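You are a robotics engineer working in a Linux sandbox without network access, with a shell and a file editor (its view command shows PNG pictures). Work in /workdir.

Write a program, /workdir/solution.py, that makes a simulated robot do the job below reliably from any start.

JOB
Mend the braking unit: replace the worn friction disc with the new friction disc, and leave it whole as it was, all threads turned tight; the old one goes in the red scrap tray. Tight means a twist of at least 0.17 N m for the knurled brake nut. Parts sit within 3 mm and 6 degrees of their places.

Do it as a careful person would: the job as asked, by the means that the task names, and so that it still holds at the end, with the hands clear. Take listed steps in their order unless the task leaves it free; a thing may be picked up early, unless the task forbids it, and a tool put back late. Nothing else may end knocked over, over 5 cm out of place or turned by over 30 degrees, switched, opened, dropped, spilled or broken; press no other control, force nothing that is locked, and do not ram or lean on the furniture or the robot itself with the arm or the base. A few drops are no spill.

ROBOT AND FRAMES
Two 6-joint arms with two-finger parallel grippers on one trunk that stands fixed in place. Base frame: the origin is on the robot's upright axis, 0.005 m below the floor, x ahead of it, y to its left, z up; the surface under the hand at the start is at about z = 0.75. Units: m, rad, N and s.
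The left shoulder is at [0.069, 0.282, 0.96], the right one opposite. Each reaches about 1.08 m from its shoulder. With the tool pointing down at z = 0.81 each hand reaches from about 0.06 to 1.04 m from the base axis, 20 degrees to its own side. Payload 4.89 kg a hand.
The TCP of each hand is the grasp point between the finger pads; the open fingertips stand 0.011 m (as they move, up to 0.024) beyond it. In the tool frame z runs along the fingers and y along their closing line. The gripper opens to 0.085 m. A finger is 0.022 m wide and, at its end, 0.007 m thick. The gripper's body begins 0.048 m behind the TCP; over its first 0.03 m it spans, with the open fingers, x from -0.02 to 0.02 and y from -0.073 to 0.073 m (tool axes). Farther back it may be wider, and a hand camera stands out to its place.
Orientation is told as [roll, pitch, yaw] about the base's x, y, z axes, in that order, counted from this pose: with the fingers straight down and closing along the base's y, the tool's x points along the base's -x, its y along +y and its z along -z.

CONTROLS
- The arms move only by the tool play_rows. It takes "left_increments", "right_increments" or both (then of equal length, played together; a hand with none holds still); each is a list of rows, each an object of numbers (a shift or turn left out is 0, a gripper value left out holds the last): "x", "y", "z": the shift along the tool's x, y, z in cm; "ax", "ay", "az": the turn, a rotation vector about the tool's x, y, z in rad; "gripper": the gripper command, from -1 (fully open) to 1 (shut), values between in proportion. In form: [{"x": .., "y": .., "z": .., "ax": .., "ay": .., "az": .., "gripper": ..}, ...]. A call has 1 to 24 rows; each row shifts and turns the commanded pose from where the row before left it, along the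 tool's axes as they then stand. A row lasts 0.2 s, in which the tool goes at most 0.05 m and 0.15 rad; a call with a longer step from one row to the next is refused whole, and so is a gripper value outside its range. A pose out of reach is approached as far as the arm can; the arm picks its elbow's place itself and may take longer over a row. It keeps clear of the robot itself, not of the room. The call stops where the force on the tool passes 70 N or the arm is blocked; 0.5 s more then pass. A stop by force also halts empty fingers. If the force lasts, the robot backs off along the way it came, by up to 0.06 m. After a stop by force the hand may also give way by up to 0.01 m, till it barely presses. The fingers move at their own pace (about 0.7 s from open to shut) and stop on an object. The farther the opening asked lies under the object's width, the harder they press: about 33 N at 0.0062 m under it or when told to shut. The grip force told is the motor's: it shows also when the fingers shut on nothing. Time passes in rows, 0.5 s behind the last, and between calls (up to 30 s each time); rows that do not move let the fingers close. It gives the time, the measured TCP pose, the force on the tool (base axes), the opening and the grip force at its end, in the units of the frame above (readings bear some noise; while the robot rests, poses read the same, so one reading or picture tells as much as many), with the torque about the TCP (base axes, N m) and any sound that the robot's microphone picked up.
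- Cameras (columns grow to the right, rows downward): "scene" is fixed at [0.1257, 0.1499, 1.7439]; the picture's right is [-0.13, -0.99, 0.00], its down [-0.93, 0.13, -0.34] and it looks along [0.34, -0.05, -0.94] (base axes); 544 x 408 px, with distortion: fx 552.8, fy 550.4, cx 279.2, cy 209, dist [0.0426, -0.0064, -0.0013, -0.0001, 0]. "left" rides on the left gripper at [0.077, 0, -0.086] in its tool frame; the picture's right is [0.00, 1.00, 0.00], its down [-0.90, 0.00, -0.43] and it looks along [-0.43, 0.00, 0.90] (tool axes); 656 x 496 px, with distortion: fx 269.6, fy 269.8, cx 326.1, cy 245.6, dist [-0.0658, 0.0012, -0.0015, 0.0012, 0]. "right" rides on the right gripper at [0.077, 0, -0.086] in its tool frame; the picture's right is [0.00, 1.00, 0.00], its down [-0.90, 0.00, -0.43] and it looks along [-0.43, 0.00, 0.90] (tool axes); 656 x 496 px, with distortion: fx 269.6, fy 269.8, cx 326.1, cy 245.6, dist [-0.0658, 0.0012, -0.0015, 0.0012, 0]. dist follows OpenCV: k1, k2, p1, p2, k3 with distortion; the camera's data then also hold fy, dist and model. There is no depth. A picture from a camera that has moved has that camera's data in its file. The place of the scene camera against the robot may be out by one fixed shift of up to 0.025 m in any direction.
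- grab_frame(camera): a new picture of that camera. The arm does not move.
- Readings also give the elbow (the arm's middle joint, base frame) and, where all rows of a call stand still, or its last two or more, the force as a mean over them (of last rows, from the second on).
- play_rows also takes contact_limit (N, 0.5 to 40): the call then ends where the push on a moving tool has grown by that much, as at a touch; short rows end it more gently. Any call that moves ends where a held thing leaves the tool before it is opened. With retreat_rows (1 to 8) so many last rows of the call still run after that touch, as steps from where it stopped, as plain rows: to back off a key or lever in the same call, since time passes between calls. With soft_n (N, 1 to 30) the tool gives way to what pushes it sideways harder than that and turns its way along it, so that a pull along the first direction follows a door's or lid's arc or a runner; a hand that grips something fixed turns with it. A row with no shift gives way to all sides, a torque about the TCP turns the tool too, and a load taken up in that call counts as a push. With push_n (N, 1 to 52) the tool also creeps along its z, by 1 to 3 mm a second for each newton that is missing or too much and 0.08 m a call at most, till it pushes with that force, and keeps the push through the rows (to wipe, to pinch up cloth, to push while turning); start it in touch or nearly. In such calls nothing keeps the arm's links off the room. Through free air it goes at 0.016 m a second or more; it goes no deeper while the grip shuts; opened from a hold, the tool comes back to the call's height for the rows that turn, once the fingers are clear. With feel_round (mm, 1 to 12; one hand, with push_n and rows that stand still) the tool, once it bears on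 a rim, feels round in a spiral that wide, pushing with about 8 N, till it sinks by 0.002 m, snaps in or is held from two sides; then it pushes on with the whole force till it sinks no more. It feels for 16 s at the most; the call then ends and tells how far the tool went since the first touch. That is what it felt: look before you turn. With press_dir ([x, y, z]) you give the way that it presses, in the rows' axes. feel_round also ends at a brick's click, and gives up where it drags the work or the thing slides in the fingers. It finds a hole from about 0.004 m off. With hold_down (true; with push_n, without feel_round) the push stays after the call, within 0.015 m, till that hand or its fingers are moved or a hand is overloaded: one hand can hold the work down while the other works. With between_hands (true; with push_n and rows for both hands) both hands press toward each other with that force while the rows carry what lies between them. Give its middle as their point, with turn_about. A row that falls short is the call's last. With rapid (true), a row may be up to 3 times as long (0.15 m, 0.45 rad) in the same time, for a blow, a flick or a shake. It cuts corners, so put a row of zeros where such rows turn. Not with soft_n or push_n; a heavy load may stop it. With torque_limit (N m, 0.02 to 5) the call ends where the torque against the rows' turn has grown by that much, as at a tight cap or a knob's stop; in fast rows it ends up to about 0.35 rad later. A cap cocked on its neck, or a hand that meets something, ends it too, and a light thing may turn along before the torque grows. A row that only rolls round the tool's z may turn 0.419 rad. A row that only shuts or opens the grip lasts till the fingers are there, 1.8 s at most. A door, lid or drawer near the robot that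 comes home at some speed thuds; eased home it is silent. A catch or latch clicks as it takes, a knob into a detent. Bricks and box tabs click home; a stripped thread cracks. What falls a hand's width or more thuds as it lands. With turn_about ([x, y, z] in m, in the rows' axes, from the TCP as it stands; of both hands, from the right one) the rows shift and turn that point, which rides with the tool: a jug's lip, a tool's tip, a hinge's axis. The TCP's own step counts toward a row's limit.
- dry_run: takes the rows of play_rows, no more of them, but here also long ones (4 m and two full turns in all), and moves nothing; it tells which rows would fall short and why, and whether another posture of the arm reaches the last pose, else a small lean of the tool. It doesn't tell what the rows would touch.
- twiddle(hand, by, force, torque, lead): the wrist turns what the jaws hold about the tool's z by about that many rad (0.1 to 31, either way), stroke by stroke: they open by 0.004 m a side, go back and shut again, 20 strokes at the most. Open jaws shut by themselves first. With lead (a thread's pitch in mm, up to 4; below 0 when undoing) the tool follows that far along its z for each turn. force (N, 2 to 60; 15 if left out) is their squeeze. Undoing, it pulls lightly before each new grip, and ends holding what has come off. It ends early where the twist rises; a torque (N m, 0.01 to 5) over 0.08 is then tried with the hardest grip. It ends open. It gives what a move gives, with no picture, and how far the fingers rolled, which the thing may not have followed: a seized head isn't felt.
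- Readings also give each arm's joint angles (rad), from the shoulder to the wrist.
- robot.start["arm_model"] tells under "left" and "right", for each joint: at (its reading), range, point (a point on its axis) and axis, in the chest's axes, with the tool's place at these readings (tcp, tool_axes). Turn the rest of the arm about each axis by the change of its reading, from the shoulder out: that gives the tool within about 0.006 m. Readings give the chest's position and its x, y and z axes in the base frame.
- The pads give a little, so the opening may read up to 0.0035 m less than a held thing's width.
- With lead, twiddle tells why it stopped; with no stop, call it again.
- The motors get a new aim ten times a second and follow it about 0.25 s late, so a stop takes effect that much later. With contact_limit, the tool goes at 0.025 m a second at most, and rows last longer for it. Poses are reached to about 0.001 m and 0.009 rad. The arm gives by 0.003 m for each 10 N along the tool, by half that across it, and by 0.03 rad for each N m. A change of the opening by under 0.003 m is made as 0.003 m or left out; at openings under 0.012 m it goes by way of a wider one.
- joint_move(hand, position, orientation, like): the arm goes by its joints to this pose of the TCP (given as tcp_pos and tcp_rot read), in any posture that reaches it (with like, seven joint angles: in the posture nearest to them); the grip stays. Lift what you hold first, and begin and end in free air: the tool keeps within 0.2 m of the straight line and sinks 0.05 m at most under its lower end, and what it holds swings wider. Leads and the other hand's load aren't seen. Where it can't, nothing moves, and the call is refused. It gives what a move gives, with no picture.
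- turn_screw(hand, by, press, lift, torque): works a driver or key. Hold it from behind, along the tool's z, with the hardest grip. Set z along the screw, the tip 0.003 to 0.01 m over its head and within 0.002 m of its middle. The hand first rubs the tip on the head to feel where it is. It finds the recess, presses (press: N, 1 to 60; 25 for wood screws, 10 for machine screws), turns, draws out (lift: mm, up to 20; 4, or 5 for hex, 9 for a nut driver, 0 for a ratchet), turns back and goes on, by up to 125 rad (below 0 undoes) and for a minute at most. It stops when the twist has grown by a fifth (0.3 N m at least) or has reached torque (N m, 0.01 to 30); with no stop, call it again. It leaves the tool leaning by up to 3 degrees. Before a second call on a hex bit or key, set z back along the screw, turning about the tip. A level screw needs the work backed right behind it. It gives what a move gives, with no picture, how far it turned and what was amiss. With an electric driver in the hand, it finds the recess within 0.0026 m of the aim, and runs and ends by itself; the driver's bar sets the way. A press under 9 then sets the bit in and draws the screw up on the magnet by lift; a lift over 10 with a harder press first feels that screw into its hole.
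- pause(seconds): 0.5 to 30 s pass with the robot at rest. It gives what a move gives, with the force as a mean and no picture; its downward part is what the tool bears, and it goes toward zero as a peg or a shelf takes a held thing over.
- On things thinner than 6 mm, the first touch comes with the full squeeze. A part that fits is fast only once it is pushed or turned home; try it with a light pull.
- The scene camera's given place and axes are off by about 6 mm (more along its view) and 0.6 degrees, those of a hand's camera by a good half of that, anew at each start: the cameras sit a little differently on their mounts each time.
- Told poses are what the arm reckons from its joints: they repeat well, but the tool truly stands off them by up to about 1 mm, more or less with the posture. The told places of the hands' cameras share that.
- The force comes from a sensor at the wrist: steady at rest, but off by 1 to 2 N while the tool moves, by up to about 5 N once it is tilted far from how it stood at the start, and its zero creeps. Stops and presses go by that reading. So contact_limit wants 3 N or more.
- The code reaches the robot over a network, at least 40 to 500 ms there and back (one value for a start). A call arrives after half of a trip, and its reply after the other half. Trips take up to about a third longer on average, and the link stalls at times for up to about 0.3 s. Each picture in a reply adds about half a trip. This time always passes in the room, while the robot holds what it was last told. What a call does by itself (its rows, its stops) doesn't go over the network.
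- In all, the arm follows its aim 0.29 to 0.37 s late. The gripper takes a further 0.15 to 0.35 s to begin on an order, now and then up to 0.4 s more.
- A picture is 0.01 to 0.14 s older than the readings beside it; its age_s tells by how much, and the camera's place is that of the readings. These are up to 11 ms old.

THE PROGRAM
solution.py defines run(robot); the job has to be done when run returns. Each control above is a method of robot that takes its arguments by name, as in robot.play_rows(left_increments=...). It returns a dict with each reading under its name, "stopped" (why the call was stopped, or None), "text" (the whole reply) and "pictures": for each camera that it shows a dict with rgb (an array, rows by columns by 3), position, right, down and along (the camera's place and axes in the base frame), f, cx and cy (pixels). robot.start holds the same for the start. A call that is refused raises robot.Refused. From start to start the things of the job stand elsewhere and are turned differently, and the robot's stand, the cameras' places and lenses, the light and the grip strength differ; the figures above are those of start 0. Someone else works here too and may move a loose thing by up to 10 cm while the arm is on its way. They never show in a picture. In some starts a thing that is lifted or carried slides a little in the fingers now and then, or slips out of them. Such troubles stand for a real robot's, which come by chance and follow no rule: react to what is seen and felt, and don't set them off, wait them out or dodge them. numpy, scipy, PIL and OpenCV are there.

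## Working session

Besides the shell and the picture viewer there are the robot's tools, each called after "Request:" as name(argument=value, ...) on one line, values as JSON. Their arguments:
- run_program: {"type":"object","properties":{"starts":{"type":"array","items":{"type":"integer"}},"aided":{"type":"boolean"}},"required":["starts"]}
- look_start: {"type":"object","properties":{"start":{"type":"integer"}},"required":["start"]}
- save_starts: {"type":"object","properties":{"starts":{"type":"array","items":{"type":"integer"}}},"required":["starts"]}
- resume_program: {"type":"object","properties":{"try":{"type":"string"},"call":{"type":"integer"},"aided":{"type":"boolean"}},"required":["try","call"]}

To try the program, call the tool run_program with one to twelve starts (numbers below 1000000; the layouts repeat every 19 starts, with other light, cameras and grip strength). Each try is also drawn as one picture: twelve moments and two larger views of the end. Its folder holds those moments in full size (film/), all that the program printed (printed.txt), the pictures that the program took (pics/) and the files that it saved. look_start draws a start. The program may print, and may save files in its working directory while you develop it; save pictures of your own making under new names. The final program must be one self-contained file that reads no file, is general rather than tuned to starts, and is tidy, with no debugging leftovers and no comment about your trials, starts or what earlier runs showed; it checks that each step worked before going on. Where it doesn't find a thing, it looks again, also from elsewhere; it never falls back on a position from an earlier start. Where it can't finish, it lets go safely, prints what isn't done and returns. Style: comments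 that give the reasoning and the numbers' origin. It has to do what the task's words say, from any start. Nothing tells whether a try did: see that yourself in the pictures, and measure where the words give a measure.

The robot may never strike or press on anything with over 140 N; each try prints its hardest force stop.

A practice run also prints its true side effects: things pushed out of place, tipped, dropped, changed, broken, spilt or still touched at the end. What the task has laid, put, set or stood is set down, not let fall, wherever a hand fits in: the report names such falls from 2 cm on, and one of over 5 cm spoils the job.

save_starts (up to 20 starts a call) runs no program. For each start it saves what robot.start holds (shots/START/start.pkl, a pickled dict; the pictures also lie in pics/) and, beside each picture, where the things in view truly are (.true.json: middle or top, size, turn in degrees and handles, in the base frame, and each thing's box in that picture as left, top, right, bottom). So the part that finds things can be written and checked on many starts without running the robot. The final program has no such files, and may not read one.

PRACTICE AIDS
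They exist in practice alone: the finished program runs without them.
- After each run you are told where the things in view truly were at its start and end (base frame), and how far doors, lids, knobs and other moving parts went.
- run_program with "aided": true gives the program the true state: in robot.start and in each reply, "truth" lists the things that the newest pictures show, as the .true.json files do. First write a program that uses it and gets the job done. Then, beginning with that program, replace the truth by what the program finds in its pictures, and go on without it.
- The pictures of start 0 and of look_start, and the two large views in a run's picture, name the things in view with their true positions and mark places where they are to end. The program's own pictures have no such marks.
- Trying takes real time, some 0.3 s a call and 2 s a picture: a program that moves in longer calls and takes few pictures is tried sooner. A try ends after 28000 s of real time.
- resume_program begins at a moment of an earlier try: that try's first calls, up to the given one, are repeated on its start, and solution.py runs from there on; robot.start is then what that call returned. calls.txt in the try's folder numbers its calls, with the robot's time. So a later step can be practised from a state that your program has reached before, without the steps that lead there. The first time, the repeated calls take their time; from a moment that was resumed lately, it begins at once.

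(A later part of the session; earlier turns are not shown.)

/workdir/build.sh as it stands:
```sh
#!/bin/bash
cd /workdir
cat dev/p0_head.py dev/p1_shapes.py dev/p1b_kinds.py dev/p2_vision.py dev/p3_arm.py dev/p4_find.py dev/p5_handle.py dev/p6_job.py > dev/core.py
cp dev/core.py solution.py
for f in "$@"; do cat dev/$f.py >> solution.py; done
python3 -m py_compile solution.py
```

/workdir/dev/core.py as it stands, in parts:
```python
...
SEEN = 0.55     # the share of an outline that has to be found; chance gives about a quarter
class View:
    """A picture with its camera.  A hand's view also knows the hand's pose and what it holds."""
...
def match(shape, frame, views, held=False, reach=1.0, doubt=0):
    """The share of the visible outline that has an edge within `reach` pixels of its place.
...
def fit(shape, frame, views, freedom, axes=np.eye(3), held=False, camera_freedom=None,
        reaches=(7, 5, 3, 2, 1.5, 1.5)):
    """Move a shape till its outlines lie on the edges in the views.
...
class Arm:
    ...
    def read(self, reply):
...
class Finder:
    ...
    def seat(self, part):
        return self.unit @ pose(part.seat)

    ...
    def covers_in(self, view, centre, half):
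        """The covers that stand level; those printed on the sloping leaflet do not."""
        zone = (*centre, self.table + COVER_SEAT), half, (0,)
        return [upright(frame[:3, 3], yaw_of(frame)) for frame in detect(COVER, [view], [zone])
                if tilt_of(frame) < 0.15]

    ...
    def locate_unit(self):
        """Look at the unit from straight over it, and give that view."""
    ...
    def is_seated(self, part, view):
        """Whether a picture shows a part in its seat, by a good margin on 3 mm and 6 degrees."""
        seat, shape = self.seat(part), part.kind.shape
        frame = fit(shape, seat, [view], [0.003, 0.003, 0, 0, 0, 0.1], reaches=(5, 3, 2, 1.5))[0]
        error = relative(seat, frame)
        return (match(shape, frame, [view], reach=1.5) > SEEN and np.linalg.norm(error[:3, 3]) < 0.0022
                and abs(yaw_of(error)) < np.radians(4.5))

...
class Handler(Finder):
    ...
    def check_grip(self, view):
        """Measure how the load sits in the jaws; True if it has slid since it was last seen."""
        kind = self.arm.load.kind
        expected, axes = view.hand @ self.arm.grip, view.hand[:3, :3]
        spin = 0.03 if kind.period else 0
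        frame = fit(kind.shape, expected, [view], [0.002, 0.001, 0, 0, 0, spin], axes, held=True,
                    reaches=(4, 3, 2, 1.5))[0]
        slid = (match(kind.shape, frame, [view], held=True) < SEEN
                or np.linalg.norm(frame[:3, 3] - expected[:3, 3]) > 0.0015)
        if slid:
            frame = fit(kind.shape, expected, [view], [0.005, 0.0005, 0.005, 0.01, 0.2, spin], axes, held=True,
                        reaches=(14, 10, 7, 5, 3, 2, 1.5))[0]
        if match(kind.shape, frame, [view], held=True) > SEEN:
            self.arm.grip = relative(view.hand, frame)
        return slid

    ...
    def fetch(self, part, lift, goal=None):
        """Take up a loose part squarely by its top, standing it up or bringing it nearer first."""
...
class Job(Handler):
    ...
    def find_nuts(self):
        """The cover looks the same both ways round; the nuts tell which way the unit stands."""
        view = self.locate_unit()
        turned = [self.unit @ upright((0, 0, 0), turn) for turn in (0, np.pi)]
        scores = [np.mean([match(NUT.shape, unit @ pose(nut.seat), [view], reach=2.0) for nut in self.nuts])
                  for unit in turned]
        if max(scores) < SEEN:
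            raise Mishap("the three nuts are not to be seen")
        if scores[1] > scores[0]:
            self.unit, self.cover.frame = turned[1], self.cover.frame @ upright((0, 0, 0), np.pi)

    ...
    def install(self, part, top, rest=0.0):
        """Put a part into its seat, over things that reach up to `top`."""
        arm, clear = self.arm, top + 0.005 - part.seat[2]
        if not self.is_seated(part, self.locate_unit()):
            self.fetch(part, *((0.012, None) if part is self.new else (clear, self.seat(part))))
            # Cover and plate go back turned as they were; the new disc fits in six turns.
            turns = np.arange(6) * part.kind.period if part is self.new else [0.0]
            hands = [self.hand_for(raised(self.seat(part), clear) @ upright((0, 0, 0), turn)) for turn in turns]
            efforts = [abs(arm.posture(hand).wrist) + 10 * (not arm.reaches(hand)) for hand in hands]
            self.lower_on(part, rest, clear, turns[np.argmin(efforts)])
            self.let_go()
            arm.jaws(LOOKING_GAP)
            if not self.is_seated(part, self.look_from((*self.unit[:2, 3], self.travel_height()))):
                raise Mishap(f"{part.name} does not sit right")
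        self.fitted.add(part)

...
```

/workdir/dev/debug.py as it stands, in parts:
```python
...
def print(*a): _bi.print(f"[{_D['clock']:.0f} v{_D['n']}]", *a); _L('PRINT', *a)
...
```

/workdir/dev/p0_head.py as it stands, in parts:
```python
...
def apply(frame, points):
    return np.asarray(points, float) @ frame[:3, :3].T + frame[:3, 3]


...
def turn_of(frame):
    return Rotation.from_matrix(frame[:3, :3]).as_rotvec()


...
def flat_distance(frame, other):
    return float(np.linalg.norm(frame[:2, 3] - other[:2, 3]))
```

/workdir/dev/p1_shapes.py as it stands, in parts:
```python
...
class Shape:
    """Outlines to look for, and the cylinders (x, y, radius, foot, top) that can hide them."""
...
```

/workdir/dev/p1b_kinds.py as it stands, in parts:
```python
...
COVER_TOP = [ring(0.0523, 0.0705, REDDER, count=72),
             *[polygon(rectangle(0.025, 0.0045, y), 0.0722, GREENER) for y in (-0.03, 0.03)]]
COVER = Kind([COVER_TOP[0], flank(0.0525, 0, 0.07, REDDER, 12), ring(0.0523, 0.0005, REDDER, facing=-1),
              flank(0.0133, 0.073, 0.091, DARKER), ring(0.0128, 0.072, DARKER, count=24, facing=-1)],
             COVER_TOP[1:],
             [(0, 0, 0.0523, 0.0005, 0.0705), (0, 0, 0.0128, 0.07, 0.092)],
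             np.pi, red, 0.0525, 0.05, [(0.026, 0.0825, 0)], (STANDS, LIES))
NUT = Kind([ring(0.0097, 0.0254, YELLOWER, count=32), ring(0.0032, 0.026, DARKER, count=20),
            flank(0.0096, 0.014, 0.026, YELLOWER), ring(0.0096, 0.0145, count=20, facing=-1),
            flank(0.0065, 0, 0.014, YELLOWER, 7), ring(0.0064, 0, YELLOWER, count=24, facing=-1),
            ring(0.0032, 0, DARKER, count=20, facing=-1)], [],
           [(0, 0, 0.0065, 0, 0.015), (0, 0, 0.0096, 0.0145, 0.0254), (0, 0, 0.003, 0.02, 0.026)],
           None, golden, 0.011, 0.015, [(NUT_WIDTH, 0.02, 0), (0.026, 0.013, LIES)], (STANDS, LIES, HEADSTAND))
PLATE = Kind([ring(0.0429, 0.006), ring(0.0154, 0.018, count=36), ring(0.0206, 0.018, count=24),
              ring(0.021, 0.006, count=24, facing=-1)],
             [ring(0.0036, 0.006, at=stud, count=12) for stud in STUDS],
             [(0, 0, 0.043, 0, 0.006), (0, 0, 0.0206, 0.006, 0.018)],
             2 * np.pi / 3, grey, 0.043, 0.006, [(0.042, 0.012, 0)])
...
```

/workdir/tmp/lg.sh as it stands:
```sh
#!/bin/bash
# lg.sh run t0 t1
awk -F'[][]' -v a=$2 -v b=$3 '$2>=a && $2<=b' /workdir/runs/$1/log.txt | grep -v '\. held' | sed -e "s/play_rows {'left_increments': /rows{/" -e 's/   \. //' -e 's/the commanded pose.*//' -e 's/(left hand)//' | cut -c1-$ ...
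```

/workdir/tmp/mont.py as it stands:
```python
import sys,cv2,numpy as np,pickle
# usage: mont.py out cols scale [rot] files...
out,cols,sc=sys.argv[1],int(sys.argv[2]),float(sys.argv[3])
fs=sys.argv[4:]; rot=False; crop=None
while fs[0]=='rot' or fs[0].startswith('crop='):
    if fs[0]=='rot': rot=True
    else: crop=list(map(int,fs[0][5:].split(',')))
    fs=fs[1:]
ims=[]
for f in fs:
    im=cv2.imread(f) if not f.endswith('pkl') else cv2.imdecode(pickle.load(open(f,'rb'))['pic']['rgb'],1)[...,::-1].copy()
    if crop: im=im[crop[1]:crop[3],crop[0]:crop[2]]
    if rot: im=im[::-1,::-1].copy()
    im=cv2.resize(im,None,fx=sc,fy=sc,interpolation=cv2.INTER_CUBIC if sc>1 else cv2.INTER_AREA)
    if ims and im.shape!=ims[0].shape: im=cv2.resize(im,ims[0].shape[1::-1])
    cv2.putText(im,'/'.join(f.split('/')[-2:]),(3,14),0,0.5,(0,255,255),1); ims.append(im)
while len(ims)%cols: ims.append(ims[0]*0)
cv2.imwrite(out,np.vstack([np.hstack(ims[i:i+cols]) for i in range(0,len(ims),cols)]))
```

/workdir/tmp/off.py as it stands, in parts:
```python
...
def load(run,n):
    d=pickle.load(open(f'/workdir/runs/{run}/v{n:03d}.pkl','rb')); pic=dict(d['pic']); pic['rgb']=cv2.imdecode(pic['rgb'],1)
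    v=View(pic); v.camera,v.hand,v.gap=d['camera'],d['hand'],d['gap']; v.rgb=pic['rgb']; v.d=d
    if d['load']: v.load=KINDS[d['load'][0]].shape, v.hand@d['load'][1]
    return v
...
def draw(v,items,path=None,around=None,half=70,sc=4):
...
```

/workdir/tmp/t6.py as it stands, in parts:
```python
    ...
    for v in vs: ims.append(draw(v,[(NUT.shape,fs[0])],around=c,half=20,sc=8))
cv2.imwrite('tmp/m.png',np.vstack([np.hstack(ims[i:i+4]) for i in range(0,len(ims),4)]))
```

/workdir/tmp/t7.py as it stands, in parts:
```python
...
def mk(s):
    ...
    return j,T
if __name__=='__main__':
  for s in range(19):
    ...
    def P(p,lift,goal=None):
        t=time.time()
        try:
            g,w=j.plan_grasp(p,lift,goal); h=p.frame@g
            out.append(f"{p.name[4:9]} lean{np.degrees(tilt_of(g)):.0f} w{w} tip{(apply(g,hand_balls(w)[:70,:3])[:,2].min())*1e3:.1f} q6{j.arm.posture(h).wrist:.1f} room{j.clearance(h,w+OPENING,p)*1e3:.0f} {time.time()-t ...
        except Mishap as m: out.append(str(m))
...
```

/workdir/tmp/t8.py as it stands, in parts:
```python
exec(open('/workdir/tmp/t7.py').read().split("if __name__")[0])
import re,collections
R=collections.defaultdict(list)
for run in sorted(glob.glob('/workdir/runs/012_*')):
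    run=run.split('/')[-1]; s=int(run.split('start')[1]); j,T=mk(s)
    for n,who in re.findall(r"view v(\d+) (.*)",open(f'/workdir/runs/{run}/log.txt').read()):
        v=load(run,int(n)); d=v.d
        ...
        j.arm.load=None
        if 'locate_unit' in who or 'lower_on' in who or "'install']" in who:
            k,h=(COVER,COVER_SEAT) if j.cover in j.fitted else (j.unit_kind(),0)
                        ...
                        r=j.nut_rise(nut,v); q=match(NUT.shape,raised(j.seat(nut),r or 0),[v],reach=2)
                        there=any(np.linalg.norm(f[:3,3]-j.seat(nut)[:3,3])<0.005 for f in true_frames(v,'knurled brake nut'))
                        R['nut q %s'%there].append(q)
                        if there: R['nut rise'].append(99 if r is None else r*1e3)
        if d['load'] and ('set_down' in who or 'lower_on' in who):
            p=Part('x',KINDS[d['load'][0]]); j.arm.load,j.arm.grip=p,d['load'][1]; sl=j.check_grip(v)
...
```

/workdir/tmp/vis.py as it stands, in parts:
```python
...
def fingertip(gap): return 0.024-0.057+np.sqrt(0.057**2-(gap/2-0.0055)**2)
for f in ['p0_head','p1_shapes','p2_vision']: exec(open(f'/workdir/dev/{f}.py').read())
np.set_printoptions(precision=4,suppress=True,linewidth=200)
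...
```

```bash
cd /workdir && cat > tmp/t9.py <<'E'
exec(open('/workdir/tmp/t7.py').read().split("if __name")[0])
import re,collections
L=[];P=[]
for run in sorted(glob.glob('/workdir/runs/012_*')):
    run=run.split('/')[-1]; s=int(run.split('start')[1]); j,T=mk(s)
    for n,who in re.findall(r"view v(\d+) (.*)",open(f'/workdir/runs/{run}/log.txt').read()):
        v=load(run,int(n)); d=v.d
        if d['unit'] is None: continue
        j.unit,j.table=d['unit'],d['table']; j.fitted={p for p in j.parts if p.name.replace('the ','') in d['fitted']}
        if d['load'] and d['load'][0]=='knurled brake nut' and ('set_down' in who or 'lower_on' in who):
            e=v.hand@d['load'][1]; f=fit(NUT.shape,e,[v],[0.002,0.001,0,0,0,0],v.hand[:3,:3],held=True,reaches=(4,3,2,1.5))[0]
            L.append((match(NUT.shape,f,[v],held=True),run,n,draw(v,[(NUT.shape,f,1)],around=apply(f,NUT.middle),half=40,sc=4)))
        if not d['load'] and ('locate_unit' in who or "'install']" in who) and len(j.fitted)<=2:
            f=fit(PLATE.shape,j.seat(j.plate),[v],[0.003,0.003,0,0,0,0.1],reaches=(5,3,2,1.5))[0]
            P.append((j.plate in j.fitted,round(match(PLATE.shape,f,[v]),2),round(match(PLATE.shape,f,[v],reach=1.5),2),run,n,draw(v,[(PLATE.shape,f)],around=apply(f,PLATE.middle),half=80,sc=2)))
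L.sort(key=lambda x:x[0]); print([x[:3] for x in L[:6]])
P.sort(key=lambda x:x[:2]); k=sum(not p[0] for p in P); print([p[:5] for p in P[k-4:k+4]])
ims=[x[3] for x in L[:6]+L[-2:]]+[p[5] for p in P[k-2:k+2]]
cv2.imwrite('tmp/m.png',np.vstack([np.hstack(ims[i:i+4]) for i in range(0,len(ims),4)]))
E
python3 tmp/t9.py; tmp/lg.sh 012_start4 640 666 | grep -v rows
```

```text
[(0.29411764705882354, '012_start4', '064'), (0.5882352941176471, '012_start9', '062'), (0.6029411764705882, '012_start4', '076'), (0.6176470588235294, '012_start9', '056'), (0.6617647058823529, '012_start4', '050'), (0.6716417910447762, '012_start14', '062')]
[(False, 0.38, 0.51, '012_start7', '024'), (False, 0.38, 0.48, '012_start8', '025'), (False, 0.41, 0.52, '012_start4', '024'), (False, 0.44, 0.6, '012_start14', '024'), (True, 0.7, 0.79, '012_start4', '045'), (True, 0.71, 0.79, '012_start4', '046'), (True, 0.74, 0.78, '012_start5', '053'), (True, 0.74, 0.81, '012_start9', '051')]
[641]   view v060 ['locate', 'survey']
[641] survey nut 2 ['[0.303  0.0132 0.7488] y-41.7 t8.2']
[644]   view v061 ['locate', 'inspect']
[646]   view v062 ['locate', 'inspect']
[646] inspect nut 2 [0.3053 0.0155 0.7519] y-41.8 t10.9 ERR [ 1.2 -1.2  0.7] yaw -0.0 truetilt 0
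[650]   view v063 ['fetch', 'pick']
[654] closed nut 2 [ 0.0001 -0.     -0.033 ] y-0.1 t0.1
[664]   view v064 ['start_thread', 'lower_on']
[664] grip slid True [-0.003  -0.0001 -0.0351] y-0.1 t11.1 q 0.73 ERR [-1.   0.9 -2.6] yaw 0.0 truetilt 11
[664] PRINT fit and tighten nut 2: nut 2 has slid in the fingers
[664] spot nut 2 [0.3731 0.2586 0.7515]
```

View /workdir/tmp/m.png

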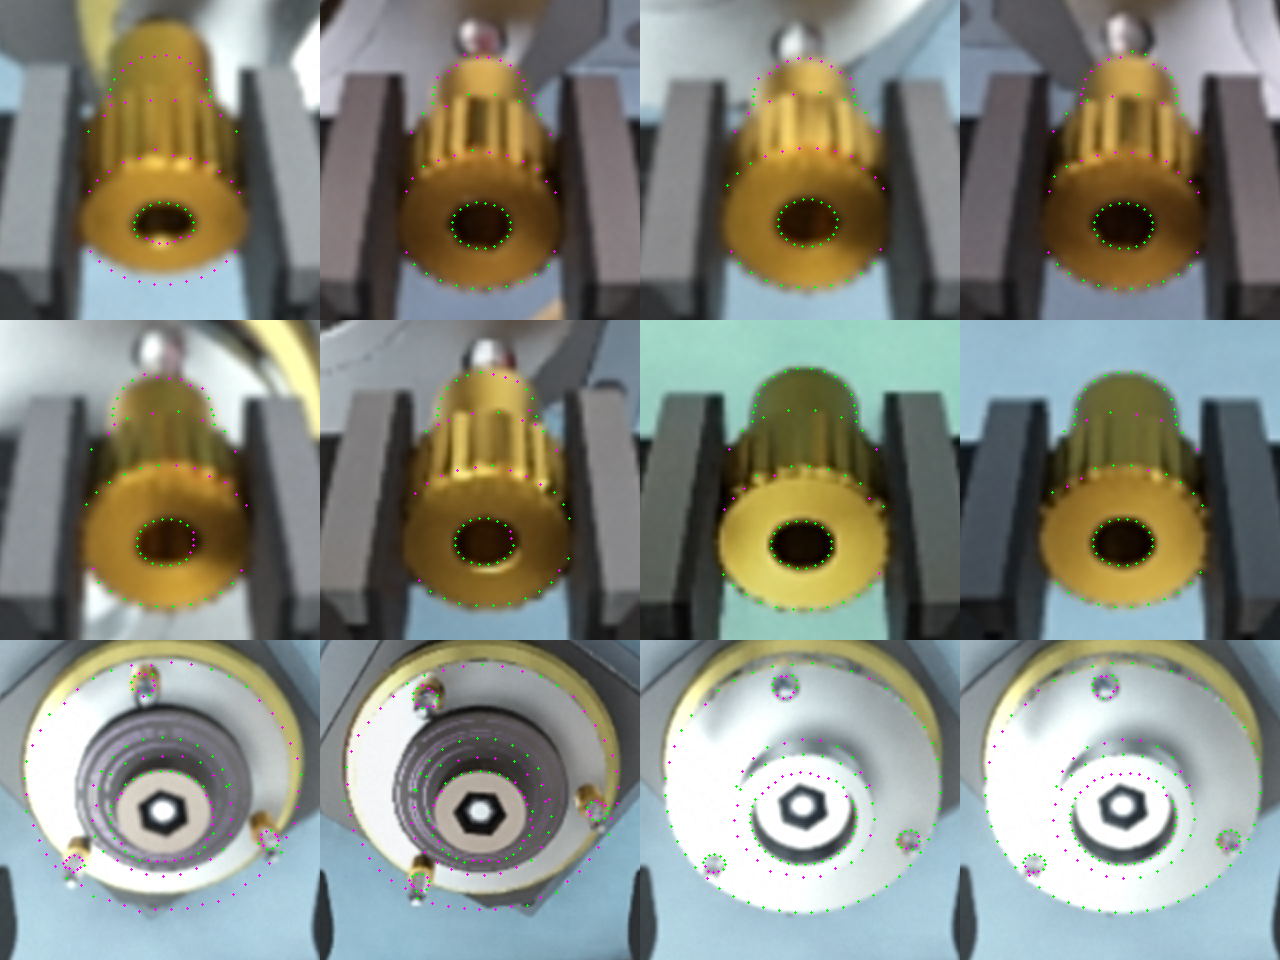

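```bash
cd /workdir && cat > tmp/sub.py <<'E'
def sub(path, old, new, count=1):
    path='/workdir/dev/'+path+'.py'
    s=open(path).read(); assert old in s, (path, old); open(path,'w').write(s.replace(old,new,count))
E
python3 - <<'E'
exec(open('/workdir/tmp/sub.py').read())
sub('p4_find','match(shape, frame, [view], reach=1.5) > SEEN and np','match(shape, frame, [view]) > SEEN and np')
sub('p5_handle','[view], held=True) < SEEN','[view], held=True, reach=1.5) < SEEN')
sub('p5_handle','[view], held=True) > SEEN','[view], held=True, reach=1.5) > SEEN')
sub('p6_job','''        if not self.is_seated(part, self.locate_unit()):
            self.fetch(''','''        view = self.locate_unit()
        if flat_distance(part.frame, self.unit) > 0.05 or not self.is_seated(part, view):
            self.fetch(''')
E
./build.sh debug; cat > tmp/t10.py <<'E'
exec(open('/workdir/tmp/t7.py').read().split("if __name")[0])
top=Shape(COVER_TOP,COVER.shape.solids)
for s in list(range(38)):
    j,T=mk(s); u=j.unit; j.table=0.75; out=[]
    for name,p in j.robot.start['pictures'].items():
        v=View(p); fs=j.covers_in(v,(0.6,0.1),0.6)
        out.append(name+' '+' '.join(f"[{flat_distance(f,u)*1e3:.0f}mm q{match(COVER.shape,f,[v]):.2f}]" for f in fs))
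    print(s,' | '.join(out))
for run in sorted(glob.glob('/workdir/runs/01[23]_*')):
    run=run.split('/')[-1]; s=int(run.split('start')[1]); j,T=mk(s); j.table=0.75
    v=load(run,1); fs=j.covers_in(v,j.unit[:2,3],0.3)
    if not fs: print(run,'none'); continue
    views=[load(run,n) for n in range(2,7)]
    frame, nudge = fit(top, fs[0], views, [0.02, 0.02, 0.02, 0, 0, 0.2],camera_freedom=[0.004] * 3 + [0.006] * 3, reaches=(16, 16, 12, 8, 5, 3, 2, 1.5, 1.5))
    for view in views: view.camera=view.camera@nudge
    print(run,[round(match(top,frame,[x]),2) for x in views],((frame[:3,3]-j.cover.frame[:3,3])*1e3).round(1),nudge[:3,3]*1e3,turn_of(nudge))
E
time python3 tmp/t10.py
```

```text
0 scene [6mm q0.95] | right [4mm q0.96] | left [1mm q0.95]
1 scene [13mm q0.96] | right [3mm q0.95] | left [2mm q0.92]
2 scene [10mm q0.96] | right [5mm q0.90] | left 
3 scene  | right [3mm q0.85] | left [4mm q0.93]
4 scene [6mm q0.95] | right [5mm q0.92] | left 
5 scene [10mm q0.83] | right  | left [3mm q0.95]
6 scene [4mm q0.96] | right [4mm q0.93] | left 
7 scene [6mm q0.96] | right  | left [2mm q0.94]
8 scene [10mm q0.95] | right  | left 
9 scene [2mm q0.97] | right [1mm q0.75] | left [1mm q0.86]
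10 scene [20mm q0.92] | right [4mm q0.93] | left [3mm q0.91]
11 scene [3mm q0.92] | right [6mm q0.96] | left [1mm q0.96]
12 scene [10mm q0.94] | right  | left [5mm q0.93]
13 scene [9mm q0.98] | right [9mm q0.92] | left [5mm q0.96]
14 scene [13mm q0.94] | right [5mm q0.97] | left [3mm q0.94]
15 scene [11mm q0.95] | right [4mm q0.91] | left [3mm q0.95]
16 scene [22mm q0.90] | right [3mm q0.88] | left [5mm q0.96]
17 scene [16mm q0.94] | right  | left 
18 scene [6mm q0.96] | right [7mm q0.92] | left 
19 scene [13mm q0.95] | right [6mm q0.97] | left [5mm q0.91]
20 scene [21mm q0.96] | right  | left [3mm q0.93]
21 scene [7mm q0.97] | right [4mm q0.90] | left [4mm q0.93]
22 scene [8mm q0.94] | right [5mm q0.86] | left [4mm q0.94]
23 scene [24mm q0.95] | right [5mm q0.88] | left [7mm q0.85]
24 scene [18mm q0.97] | right [5mm q0.96] | left [3mm q0.94]
25 scene [10mm q0.97] | right [3mm q0.92] | left 
26 scene [9mm q0.85] | right [5mm q0.92] | left [5mm q0.95]
27 scene [24mm q0.89] | right  | left 
28 scene [11mm q0.96] | right [4mm q0.95] | left [2mm q0.90]
29 scene [11mm q0.94] | right [3mm q0.92] | left [3mm q0.93]
30 scene [17mm q0.95] | right [4mm q0.95] | left [2mm q0.94]
31 scene [2mm q0.96] | right [3mm q0.76] | left 
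32 scene [24mm q0.95] | right  | left [5mm q0.95]
33 scene [4mm q0.90] | right [10mm q0.97] | left [7mm q0.93]
34 scene [25mm q0.95] | right [4mm q0.91] | left [2mm q0.96]
35 scene [12mm q0.95] | right [4mm q0.91] | left [5mm q0.96]
36 scene [12mm q0.96] | right  | left 
37 scene [12mm q0.84] | right  | left 
012_start10 [0.93, 0.97, 0.98, 0.97, 0.94] [-0.  -0.  -2.5] [ 1.3115  0.7206 -0.8417] [-0.0042 -0.0098  0.0027]
012_start11 [0.96, 0.96, 0.99, 0.98, 0.96] [-0.5  0.5 -3.5] [ 0.4104  0.4599 -0.361 ] [-0.0004  0.0025 -0.002 ]
012_start13 [0.95, 0.98, 0.99, 0.98, 0.97] [ 0.7 -0.7  1.3] [2.699  0.8493 1.3503] [-0.0015  0.0057  0.0008]
012_start14 [0.92, 0.97, 0.98, 0.98, 0.98] [ 0.8  0.5 -0.9] [ 0.5678 -0.4762  0.8778] [ 0.0022 -0.0012 -0.0004]
012_start18 [0.9, 0.97, 0.98, 0.98, 0.95] [ 0.8  0.4 -6.5] [ 0.2495 -4.9767 -2.7495] [ 0.0011  0.0043 -0.0069]
012_start3 [0.9, 0.97, 0.98, 0.95, 0.97] [-0.8  0.2 -4.3] [ 2.1374 -2.3942 -0.8079] [-0.007   0.005   0.0012]
012_start4 [0.94, 0.97, 0.98, 0.94, 0.97] [-0.  -0.6  0.4] [-3.2176  0.5318  0.4908] [-0.0049 -0.0005 -0.0013]
012_start5 [0.87, 0.95, 0.98, 0.98, 0.96] [-0.2  0.1  1.3] [-2.5167 -0.8375 -0.3644] [-0.0034 -0.0009  0.0028]
012_start6 [0.94, 0.96, 0.98, 0.98, 0.98] [0.1 0.  3.5] [-1.6216  0.6715  0.563 ] [-0.0071  0.0019  0.0001]
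012_start7 [0.95, 0.97, 0.98, 0.99, 0.97] [-0.5  0.2  2.1] [ 1.4871  0.0117 -0.0003] [ 0.0022 -0.0023  0.0008]
012_start8 [0.95, 0.98, 0.99, 0.96, 0.95] [-0.4  0.2  1.2] [ 4.4885 -2.3829 -1.0791] [-0.0032 -0.0066 -0.0008]
012_start9 [0.93, 0.98, 0.98, 0.98, 0.97] [-0.2 -0.1  1.3] [ 0.1143 -2.3527 -0.9846] [-0.0048 -0.0006 -0.0026]
013_start11 [0.95, 0.97, 0.99, 0.96, 0.96] [-0.4  0.5 -3.7] [ 0.594   0.4176 -0.0819] [-0.0003  0.0019 -0.0017]
013_start12 [0.89, 0.97, 0.97, 0.97, 0.96] [0.  1.1 0.1] [-1.3561 -3.9719 -0.9458] [ 0.0006  0.0018 -0.0015]
013_start15 [0.95, 0.97, 0.98, 0.96, 0.92] [-0.   1.  -1.4] [-1.8137 -0.0122 -0.1888] [-0.0009  0.0017  0.0028]
013_start16 [0.93, 0.98, 0.98, 0.96, 0.96] [-0.6  0.6  6.8] [0.5309 4.0948 2.3558] [-0.0066  0.0017  0.0044]
013_start17 none
013_start18 [0.91, 0.97, 0.99, 0.97, 0.97] [ 0.8  0.2 -6.3] [ 0.4675 -4.8063 -3.0292] [ 0.0011  0.0036 -0.0058]
013_start6 [0.91, 0.97, 0.98, 0.97, 0.98] [ 0.1 -0.   3.4] [-2.0737  0.752   0.5066] [-0.0063  0.0036  0.0005]
real	1m21.602s
user	1m33.278s
sys	0m0.963s
```

```bash
cd /workdir && head -30 runs/013_start17/log.txt | grep -v rows | cut -c1-200; python3 tmp/mont.py tmp/m.png 3 0.7 runs/013_start17/v001.pkl runs/013_start17/v002.pkl shots/3/pics/000_scene.png
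```

```text
[3] === done c real 2
[7]   view v001 ['calibrate', 'find_cover']
[12]   view v002 ['calibrate', 'find_cover']
[16]   view v003 ['calibrate', 'find_cover']
[21]   view v004 ['calibrate', 'find_cover']
[25]   view v005 ['attempt', 'calibrate']
[30]   view v006 ['attempt', 'calibrate']
[32]   view v007 ['attempt', 'calibrate']
[37]   view v008 ['attempt', 'calibrate']
[42]   view v009 ['attempt', 'calibrate']
[44]   view v010 ['attempt', 'calibrate']
[49]   view v011 ['attempt', 'calibrate']
[55] calibrated [-0.0034  0.0023  0.0007] [-0.0011 -0.0015  0.0032] table 0.7544 ERR [0.1 0.4 0.4] yaw -0.2 truetilt 0
[55] === done c real 58
```

View /workdir/tmp/m.png

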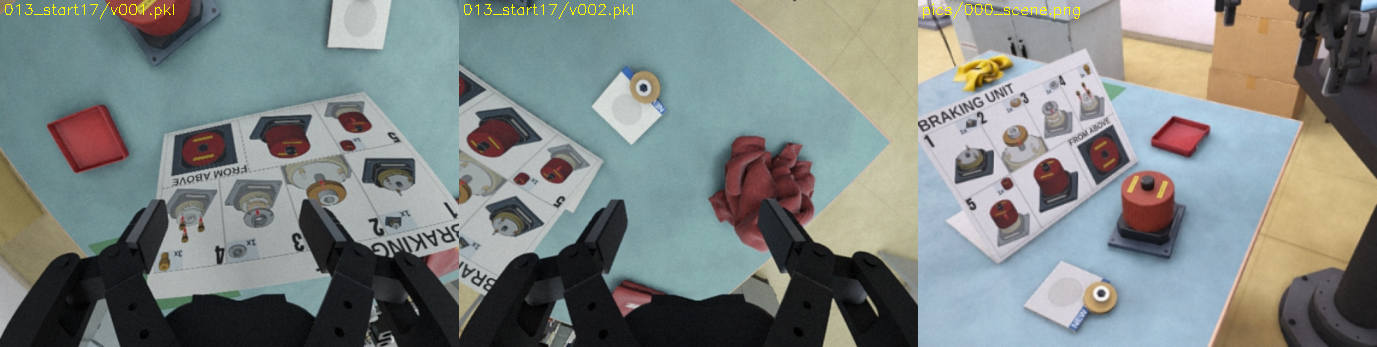

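Request:
run_program(starts=[0,1,27,37,32,31,30,22,26,35,36,34], aided=true)

```text
start 0: the program ran to its end; ended at 1036 s after 492 calls; force stops 0; side effects: none; picture: runs/014_start0/film.png
truly, at the start (base frame, m): braking unit middle [0.454, 0.14, 0.795], turned -55.0 degrees; new friction disc middle [0.424, 0.449, 0.767], turned 122.0 degrees; red brake cover middle [0.454, 0.14, 0.839], turned -55.0 degrees; red scrap tray top [0.586, -0.145, 0.754], turned -82.0 degrees; brake leaflet middle [0.73, 0.137, 0.883], turned -82.0 degrees; spares board middle [0.483, 0.454, 0.754], turned -78.0 degrees; red scrap tray middle [0.586, -0.145, 0.763], turned -82.0 degrees
truly, at the end (base frame, m): braking unit middle [0.454, 0.14, 0.795], turned -55.0 degrees; red brake cover middle [0.454, 0.14, 0.839], turned -55.0 degrees; worn friction disc middle [0.587, -0.145, 0.764], turned -67.0 degrees; red scrap tray top [0.586, -0.145, 0.754], turned -82.0 degrees; brake leaflet middle [0.73, 0.137, 0.883], turned -82.0 degrees; red scrap tray middle [0.586, -0.145, 0.763], turned -82.0 degrees; spares board middle [0.483, 0.454, 0.754], turned -78.0 degrees
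[452 v34] put the worn disc in the scrap tray: the worn disc has slipped out of the fingers
[705 v59] nut 1 is down and holds 0.21 N m
[825 v65] nut 2 is down and holds 0.21 N m
[854 v70] fit and tighten nut 3: nut 3 has slid in the fingers
[975 v73] nut 3 is down and holds 0.25 N m
[1034 v81] the cover is home, pressed with 21 N
[1036 v81] Done: the new disc is in, the nuts are tight, the cover is on, the worn disc is in the tray.

start 1: the program ran to its end; ended at 1014 s after 465 calls; force stops 0; side effects: none; picture: runs/014_start1/film.png
truly, at the start (base frame, m): braking unit middle [0.401, 0.357, 0.788], turned -40.0 degrees; new friction disc middle [0.441, 0.567, 0.761], turned 0.0 degrees; red brake cover middle [0.401, 0.357, 0.832], turned -40.0 degrees; red scrap tray top [0.565, -0.04, 0.747], turned -60.0 degrees; spares board middle [0.467, 0.561, 0.747], turned -85.0 degrees; red scrap tray middle [0.565, -0.04, 0.755], turned -60.0 degrees; brake leaflet middle [0.7, 0.357, 0.875], turned -84.0 degrees
truly, at the end (base frame, m): braking unit middle [0.401, 0.357, 0.788], turned -40.0 degrees; red brake cover middle [0.401, 0.357, 0.832], turned -39.0 degrees; worn friction disc middle [0.565, -0.041, 0.757], turned -92.0 degrees; red scrap tray top [0.565, -0.04, 0.747], turned -60.0 degrees; brake leaflet middle [0.7, 0.357, 0.875], turned -84.0 degrees; spares board middle [0.467, 0.561, 0.747], turned -85.0 degrees
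[709 v58] nut 1 is down and holds 0.23 N m
[827 v64] nut 2 is down and holds 0.24 N m
[952 v70] nut 3 is down and holds 0.23 N m
[1012 v78] the cover is home, pressed with 22 N
[1014 v78] Done: the new disc is in, the nuts are tight, the cover is on, the worn disc is in the tray.

start 27: the program ran to its end; ended at 1006 s after 555 calls; force stops 0; side effects: none; picture: runs/014_start27/film.png
truly, at the start (base frame, m): braking unit middle [0.898, 0.172, 0.782], turned 165.0 degrees; new friction disc middle [1.108, 0.232, 0.755], turned -2.0 degrees; red brake cover middle [0.898, 0.172, 0.826], turned 165.0 degrees; red scrap tray top [0.737, -0.184, 0.741], turned -140.0 degrees; red scrap tray middle [0.737, -0.184, 0.75], turned -140.0 degrees
truly, at the end (base frame, m): braking unit middle [0.898, 0.172, 0.782], turned 165.0 degrees; new friction disc middle [1.108, 0.232, 0.755], turned -2.0 degrees; red brake cover middle [0.898, 0.172, 0.826], turned 165.0 degrees; red scrap tray top [0.737, -0.184, 0.741], turned -140.0 degrees; red scrap tray middle [0.737, -0.184, 0.75], turned -140.0 degrees
[208 v45] find the new disc: the new disc is not to be seen
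[372 v83] find the new disc: the new disc is not to be seen
[536 v121] find the new disc: the new disc is not to be seen
[690 v157] find the new disc: the new disc is not to be seen
[840 v193] find the new disc: the new disc is not to be seen
[1002 v231] find the new disc: the new disc is not to be seen
[1002 v231] Not done: find the new disc; find the scrap tray; take the cover off; find the nuts; undo nut 1; undo nut 2; undo nut 3; take the pressure plate off; put the worn disc in the scrap tray; fit the new disc; fit the pressure plate; fit and tighten nut 1; fit and tighten nut 2; fit and tighten nut 3; fit the cover; press the cover home; take the hand away

start 37: the program ran to its end; ended at 1134 s after 613 calls; force stops 0; side effects: none; picture: runs/014_start37/film.png
truly, at the start (base frame, m): braking unit middle [0.885, 0.162, 0.796], turned -120.0 degrees; new friction disc middle [1.066, 0.261, 0.769], turned 124.0 degrees; red brake cover middle [0.885, 0.162, 0.84], turned -120.0 degrees; red scrap tray top [0.615, -0.197, 0.755], turned -145.0 degrees; red scrap tray middle [0.615, -0.197, 0.763], turned -145.0 degrees
truly, at the end (base frame, m): braking unit middle [0.885, 0.162, 0.796], turned -120.0 degrees; new friction disc middle [1.066, 0.261, 0.769], turned 124.0 degrees; red brake cover middle [0.885, 0.162, 0.84], turned -120.0 degrees; red scrap tray top [0.615, -0.197, 0.755], turned -145.0 degrees; red scrap tray middle [0.615, -0.197, 0.763], turned -145.0 degrees; brake leaflet middle [0.942, -0.172, 0.883], turned -142.0 degrees
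[221 v47] find the new disc: the new disc is not to be seen
[408 v89] find the new disc: the new disc is not to be seen
[585 v129] find the new disc: the new disc is not to be seen
[761 v169] find the new disc: the new disc is not to be seen
[959 v211] find the new disc: the new disc is not to be seen
[1131 v251] find the new disc: the new disc is not to be seen
[1131 v251] Not done: find the new disc; find the scrap tray; take the cover off; find the nuts; undo nut 1; undo nut 2; undo nut 3; take the pressure plate off; put the worn disc in the scrap tray; fit the new disc; fit the pressure plate; fit and tighten nut 1; fit and tighten nut 2; fit and tighten nut 3; fit the cover; press the cover home; take the hand away

start 32: the program ran to its end; ended at 1847 s after 452 calls; force stops 0; side effects: hbrake cover on the floor; picture: runs/014_start32/film.png
truly, at the start (base frame, m): braking unit middle [0.671, 0.086, 0.797], turned -136.0 degrees; new friction disc middle [0.97, 0.362, 0.77], turned -77.0 degrees; red brake cover middle [0.671, 0.086, 0.841], turned -136.0 degrees; red scrap tray top [0.631, -0.134, 0.756], turned -135.0 degrees; red scrap tray middle [0.631, -0.134, 0.765], turned -135.0 degrees
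truly, at the end (base frame, m): braking unit middle [0.671, 0.086, 0.797], turned -136.0 degrees; new friction disc middle [0.97, 0.362, 0.77], turned -77.0 degrees; pressure plate middle [0.671, 0.086, 0.836], turned -136.0 degrees; knurled brake nut middle [0.697, 0.059, 0.846], turned -136.0 degrees; knurled brake nut middle [0.681, 0.121, 0.846], turned -136.0 degrees; knurled brake nut middle [0.636, 0.076, 0.846], turned -136.0 degrees; red brake cover middle [-0.046, 1.843, 0.06], turned -21.0 degrees; worn friction disc middle [0.671, 0.086, 0.828], turned -136.0 degrees; red scrap tray top [0.631, -0.134, 0.756], turned -135.0 degrees; red scrap tray middle [0.631, -0.134, 0.765], turned -135.0 degrees
[109 v17] take the cover off: the cover has slipped out of the fingers
[459 v53] take the cover off: the cover is not to be seen
[800 v89] take the cover off: the cover is not to be seen
[1140 v125] take the cover off: the cover is not to be seen
[1483 v161] take the cover off: the cover is not to be seen
[1833 v197] take the cover off: the cover is not to be seen
[1833 v197] Not done: take the cover off; find the nuts; undo nut 1; undo nut 2; undo nut 3; take the pressure plate off; put the worn disc in the scrap tray; fit the new disc; fit the pressure plate; fit and tighten nut 1; fit and tighten nut 2; fit and tighten nut 3; fit the cover; press the cover home; take the hand away

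start 31: the program ran to its end; ended at 1203 s after 537 calls; force stops 0; side effects: none; picture: runs/014_start31/film.png
truly, at the start (base frame, m): braking unit middle [0.833, 0.14, 0.798], turned -47.0 degrees; new friction disc middle [0.932, 0.484, 0.771], turned 65.0 degrees; red brake cover middle [0.833, 0.14, 0.842], turned -47.0 degrees; red scrap tray top [0.929, -0.154, 0.757], turned -59.0 degrees
truly, at the end (base frame, m): braking unit middle [0.833, 0.14, 0.798], turned -47.0 degrees; red brake cover middle [0.833, 0.14, 0.842], turned -47.0 degrees; worn friction disc middle [0.929, -0.154, 0.767], turned -71.0 degrees; red scrap tray top [0.929, -0.154, 0.757], turned -59.0 degrees; brake leaflet middle [1.096, 0.189, 0.886], turned -95.0 degrees; red scrap tray middle [0.929, -0.154, 0.765], turned -59.0 degrees
[715 v56] nut 1 is down and holds 0.22 N m
[732 v60] fit and tighten nut 2: nut 2 has been moved
[1017 v82] nut 2 is down and holds 0.22 N m
[1139 v88] nut 3 is down and holds 0.22 N m
[1202 v96] the cover is home, pressed with 24 N
[1203 v96] Done: the new disc is in, the nuts are tight, the cover is on, the worn disc is in the tray.

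start 30: the program ran to its end; ended at 1036 s after 461 calls; force stops 0; side effects: none; picture: runs/014_start30/film.png
truly, at the start (base frame, m): braking unit middle [0.673, 0.13, 0.787], turned -139.0 degrees; new friction disc middle [0.788, 0.408, 0.76], turned -119.0 degrees; red brake cover middle [0.673, 0.13, 0.831], turned -139.0 degrees; red scrap tray top [0.794, -0.17, 0.746], turned -74.0 degrees; spares board middle [0.798, 0.443, 0.746], turned -100.0 degrees
truly, at the end (base frame, m): braking unit middle [0.672, 0.131, 0.787], turned -139.0 degrees; red brake cover middle [0.672, 0.131, 0.831], turned -139.0 degrees; worn friction disc middle [0.793, -0.171, 0.756], turned -121.0 degrees; red scrap tray top [0.794, -0.17, 0.746], turned -74.0 degrees; brake leaflet middle [1.021, 0.18, 0.875], turned -97.0 degrees
[723 v56] nut 1 is down and holds 0.22 N m
[845 v62] nut 2 is down and holds 0.23 N m
[969 v68] nut 3 is down and holds 0.27 N m
[1034 v76] the cover is home, pressed with 28 N
[1036 v76] Done: the new disc is in, the nuts are tight, the cover is on, the worn disc is in the tray.

start 22: the program ran to its end; ended at 3044 s after 888 calls; force stops 0; side effects: none; picture: runs/014_start22/film.png
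truly, at the start (base frame, m): braking unit middle [0.732, 0.141, 0.783], turned -111.0 degrees; new friction disc middle [0.829, 0.314, 0.755], turned -147.0 degrees; red brake cover middle [0.732, 0.141, 0.827], turned -111.0 degrees; red scrap tray top [0.617, -0.187, 0.742], turned -124.0 degrees; red scrap tray middle [0.617, -0.187, 0.75], turned -124.0 degrees; spares board middle [0.889, 0.296, 0.742], turned -121.0 degrees
truly, at the end (base frame, m): braking unit middle [0.732, 0.141, 0.783], turned -111.0 degrees; new friction disc middle [0.732, 0.141, 0.814], turned -168.0 degrees; pressure plate middle [0.731, 0.141, 0.822], turned -111.0 degrees; knurled brake nut middle [0.766, 0.128, 0.832], turned -32.0 degrees; knurled brake nut middle [0.701, 0.305, 0.748], turned 107.0 degrees; knurled brake nut middle [0.711, -0.024, 0.751], turned 164.0 degrees; red brake cover middle [0.592, 0.053, 0.784], turned -128.0 degrees; worn friction disc middle [0.617, -0.186, 0.752], turned -158.0 degrees; red scrap tray top [0.617, -0.187, 0.742], turned -124.0 degrees; red scrap tray middle [0.617, -0.187, 0.75], turned -124.0 degrees
[635 v48] fit the pressure plate: stopped in row 5 (left hand): the held thing left the tool; the commanded pose is now the measured one
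[637 v48] fit the pressure plate: the pressure plate has slipped out of the fingers
[843 v62] nut 1 is down and holds 0.23 N m
[875 v66] fit and tighten nut 2: nut 2 has slipped out of the fingers
[1390 v120] fit and tighten nut 2: nut 2 is not to be seen
[1833 v165] fit and tighten nut 2: nut 2 is not to be seen
[2233 v206] fit and tighten nut 2: nut 2 is not to be seen
[2663 v251] fit and tighten nut 2: nut 2 is not to be seen
[3035 v290] fit and tighten nut 2: nut 2 is not to be seen
[3035 v290] Not done: fit and tighten nut 2; fit and tighten nut 3; fit the cover; press the cover home; take the hand away

start 26: the program ran to its end; ended at 1138 s after 527 calls; force stops 0; side effects: none; picture: runs/014_start26/film.png
truly, at the start (base frame, m): braking unit middle [0.47, 0.11, 0.8], turned -124.0 degrees; new friction disc middle [0.53, 0.404, 0.772], turned 25.0 degrees; red brake cover middle [0.47, 0.11, 0.844], turned -124.0 degrees; red scrap tray top [0.532, -0.15, 0.759], turned -89.0 degrees; red scrap tray middle [0.532, -0.15, 0.767], turned -89.0 degrees; brake leaflet middle [0.723, 0.16, 0.888], turned -96.0 degrees; spares board middle [0.519, 0.462, 0.759], turned -76.0 degrees
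truly, at the end (base frame, m): braking unit middle [0.469, 0.11, 0.8], turned -124.0 degrees; red brake cover middle [0.469, 0.11, 0.844], turned -124.0 degrees; worn friction disc middle [0.533, -0.15, 0.769], turned -160.0 degrees; red scrap tray top [0.532, -0.15, 0.759], turned -89.0 degrees; brake leaflet middle [0.723, 0.16, 0.888], turned -96.0 degrees; red scrap tray middle [0.532, -0.15, 0.767], turned -89.0 degrees
[695 v56] nut 1 is down and holds 0.22 N m
[818 v62] nut 2 is down and holds 0.21 N m
[835 v66] fit and tighten nut 3: nut 3 has been moved
[1075 v84] nut 3 is down and holds 0.23 N m
[1136 v92] the cover is home, pressed with 21 N
[1138 v92] Done: the new disc is in, the nuts are tight, the cover is on, the worn disc is in the tray.

start 35: the program ran to its end; ended at 990 s after 468 calls; force stops 0; side effects: none; picture: runs/014_start35/film.png
truly, at the start (base frame, m): braking unit middle [0.493, 0.166, 0.789], turned -99.0 degrees; new friction disc middle [0.751, 0.409, 0.761], turned -92.0 degrees; red brake cover middle [0.493, 0.166, 0.833], turned -99.0 degrees; red scrap tray top [0.59, -0.19, 0.748], turned -106.0 degrees; spares board middle [0.687, 0.413, 0.748], turned -101.0 degrees; red scrap tray middle [0.59, -0.19, 0.757], turned -106.0 degrees; brake leaflet middle [0.842, 0.117, 0.877], turned -96.0 degrees
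truly, at the end (base frame, m): braking unit middle [0.493, 0.166, 0.789], turned -99.0 degrees; red brake cover middle [0.493, 0.166, 0.833], turned -99.0 degrees; worn friction disc middle [0.59, -0.189, 0.758], turned -129.0 degrees; red scrap tray top [0.59, -0.19, 0.748], turned -106.0 degrees; brake leaflet middle [0.842, 0.117, 0.877], turned -96.0 degrees; spares board middle [0.687, 0.413, 0.748], turned -101.0 degrees
[691 v56] nut 1 is down and holds 0.24 N m
[813 v62] nut 2 is down and holds 0.21 N m
[930 v68] nut 3 is down and holds 0.21 N m
[988 v76] the cover is home, pressed with 26 N
[990 v76] Done: the new disc is in, the nuts are tight, the cover is on, the worn disc is in the tray.

start 36: the program ran to its end; ended at 1080 s after 458 calls; force stops 0; side effects: none; picture: runs/014_start36/film.png
truly, at the start (base frame, m): braking unit middle [0.374, 0.056, 0.782], turned -75.0 degrees; new friction disc middle [0.436, 0.394, 0.755], turned -175.0 degrees; red brake cover middle [0.374, 0.056, 0.826], turned -75.0 degrees; red scrap tray top [0.534, -0.205, 0.741], turned -93.0 degrees; brake leaflet middle [0.697, 0.158, 0.869], turned -96.0 degrees; spares board middle [0.488, 0.382, 0.741], turned -107.0 degrees; red scrap tray middle [0.534, -0.205, 0.749], turned -93.0 degrees
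truly, at the end (base frame, m): braking unit middle [0.374, 0.057, 0.782], turned -75.0 degrees; red brake cover middle [0.374, 0.057, 0.826], turned -75.0 degrees; worn friction disc middle [0.535, -0.204, 0.751], turned -103.0 degrees; red scrap tray top [0.534, -0.205, 0.741], turned -93.0 degrees; brake leaflet middle [0.697, 0.158, 0.869], turned -96.0 degrees; red scrap tray middle [0.534, -0.205, 0.749], turned -93.0 degrees
[752 v56] nut 1 is down and holds 0.22 N m
[882 v62] nut 2 is down and holds 0.22 N m
[1012 v68] nut 3 is down and holds 0.23 N m
[1078 v76] the cover is home, pressed with 29 N
[1080 v76] Done: the new disc is in, the nuts are tight, the cover is on, the worn disc is in the tray.

start 34: the program ran to its end; ended at 975 s after 461 calls; force stops 0; side effects: none; picture: runs/014_start34/film.png
truly, at the start (base frame, m): braking unit middle [0.643, 0.119, 0.797], turned -126.0 degrees; new friction disc middle [0.845, 0.34, 0.769], turned 127.0 degrees; red brake cover middle [0.643, 0.119, 0.841], turned -126.0 degrees; red scrap tray top [0.674, -0.156, 0.756], turned -109.0 degrees; red scrap tray middle [0.674, -0.156, 0.765], turned -109.0 degrees
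truly, at the end (base frame, m): braking unit middle [0.643, 0.119, 0.797], turned -126.0 degrees; red brake cover middle [0.643, 0.119, 0.841], turned -126.0 degrees; worn friction disc middle [0.674, -0.157, 0.766], turned -155.0 degrees; red scrap tray top [0.674, -0.156, 0.756], turned -109.0 degrees; brake leaflet middle [0.966, 0.054, 0.885], turned -125.0 degrees; red scrap tray middle [0.674, -0.156, 0.765], turned -109.0 degrees
[682 v56] nut 1 is down and holds 0.22 N m
[798 v62] nut 2 is down and holds 0.21 N m
[915 v68] nut 3 is down and holds 0.23 N m
[973 v76] the cover is home, pressed with 22 N
[975 v76] Done: the new disc is in, the nuts are tight, the cover is on, the worn disc is in the tray.
```

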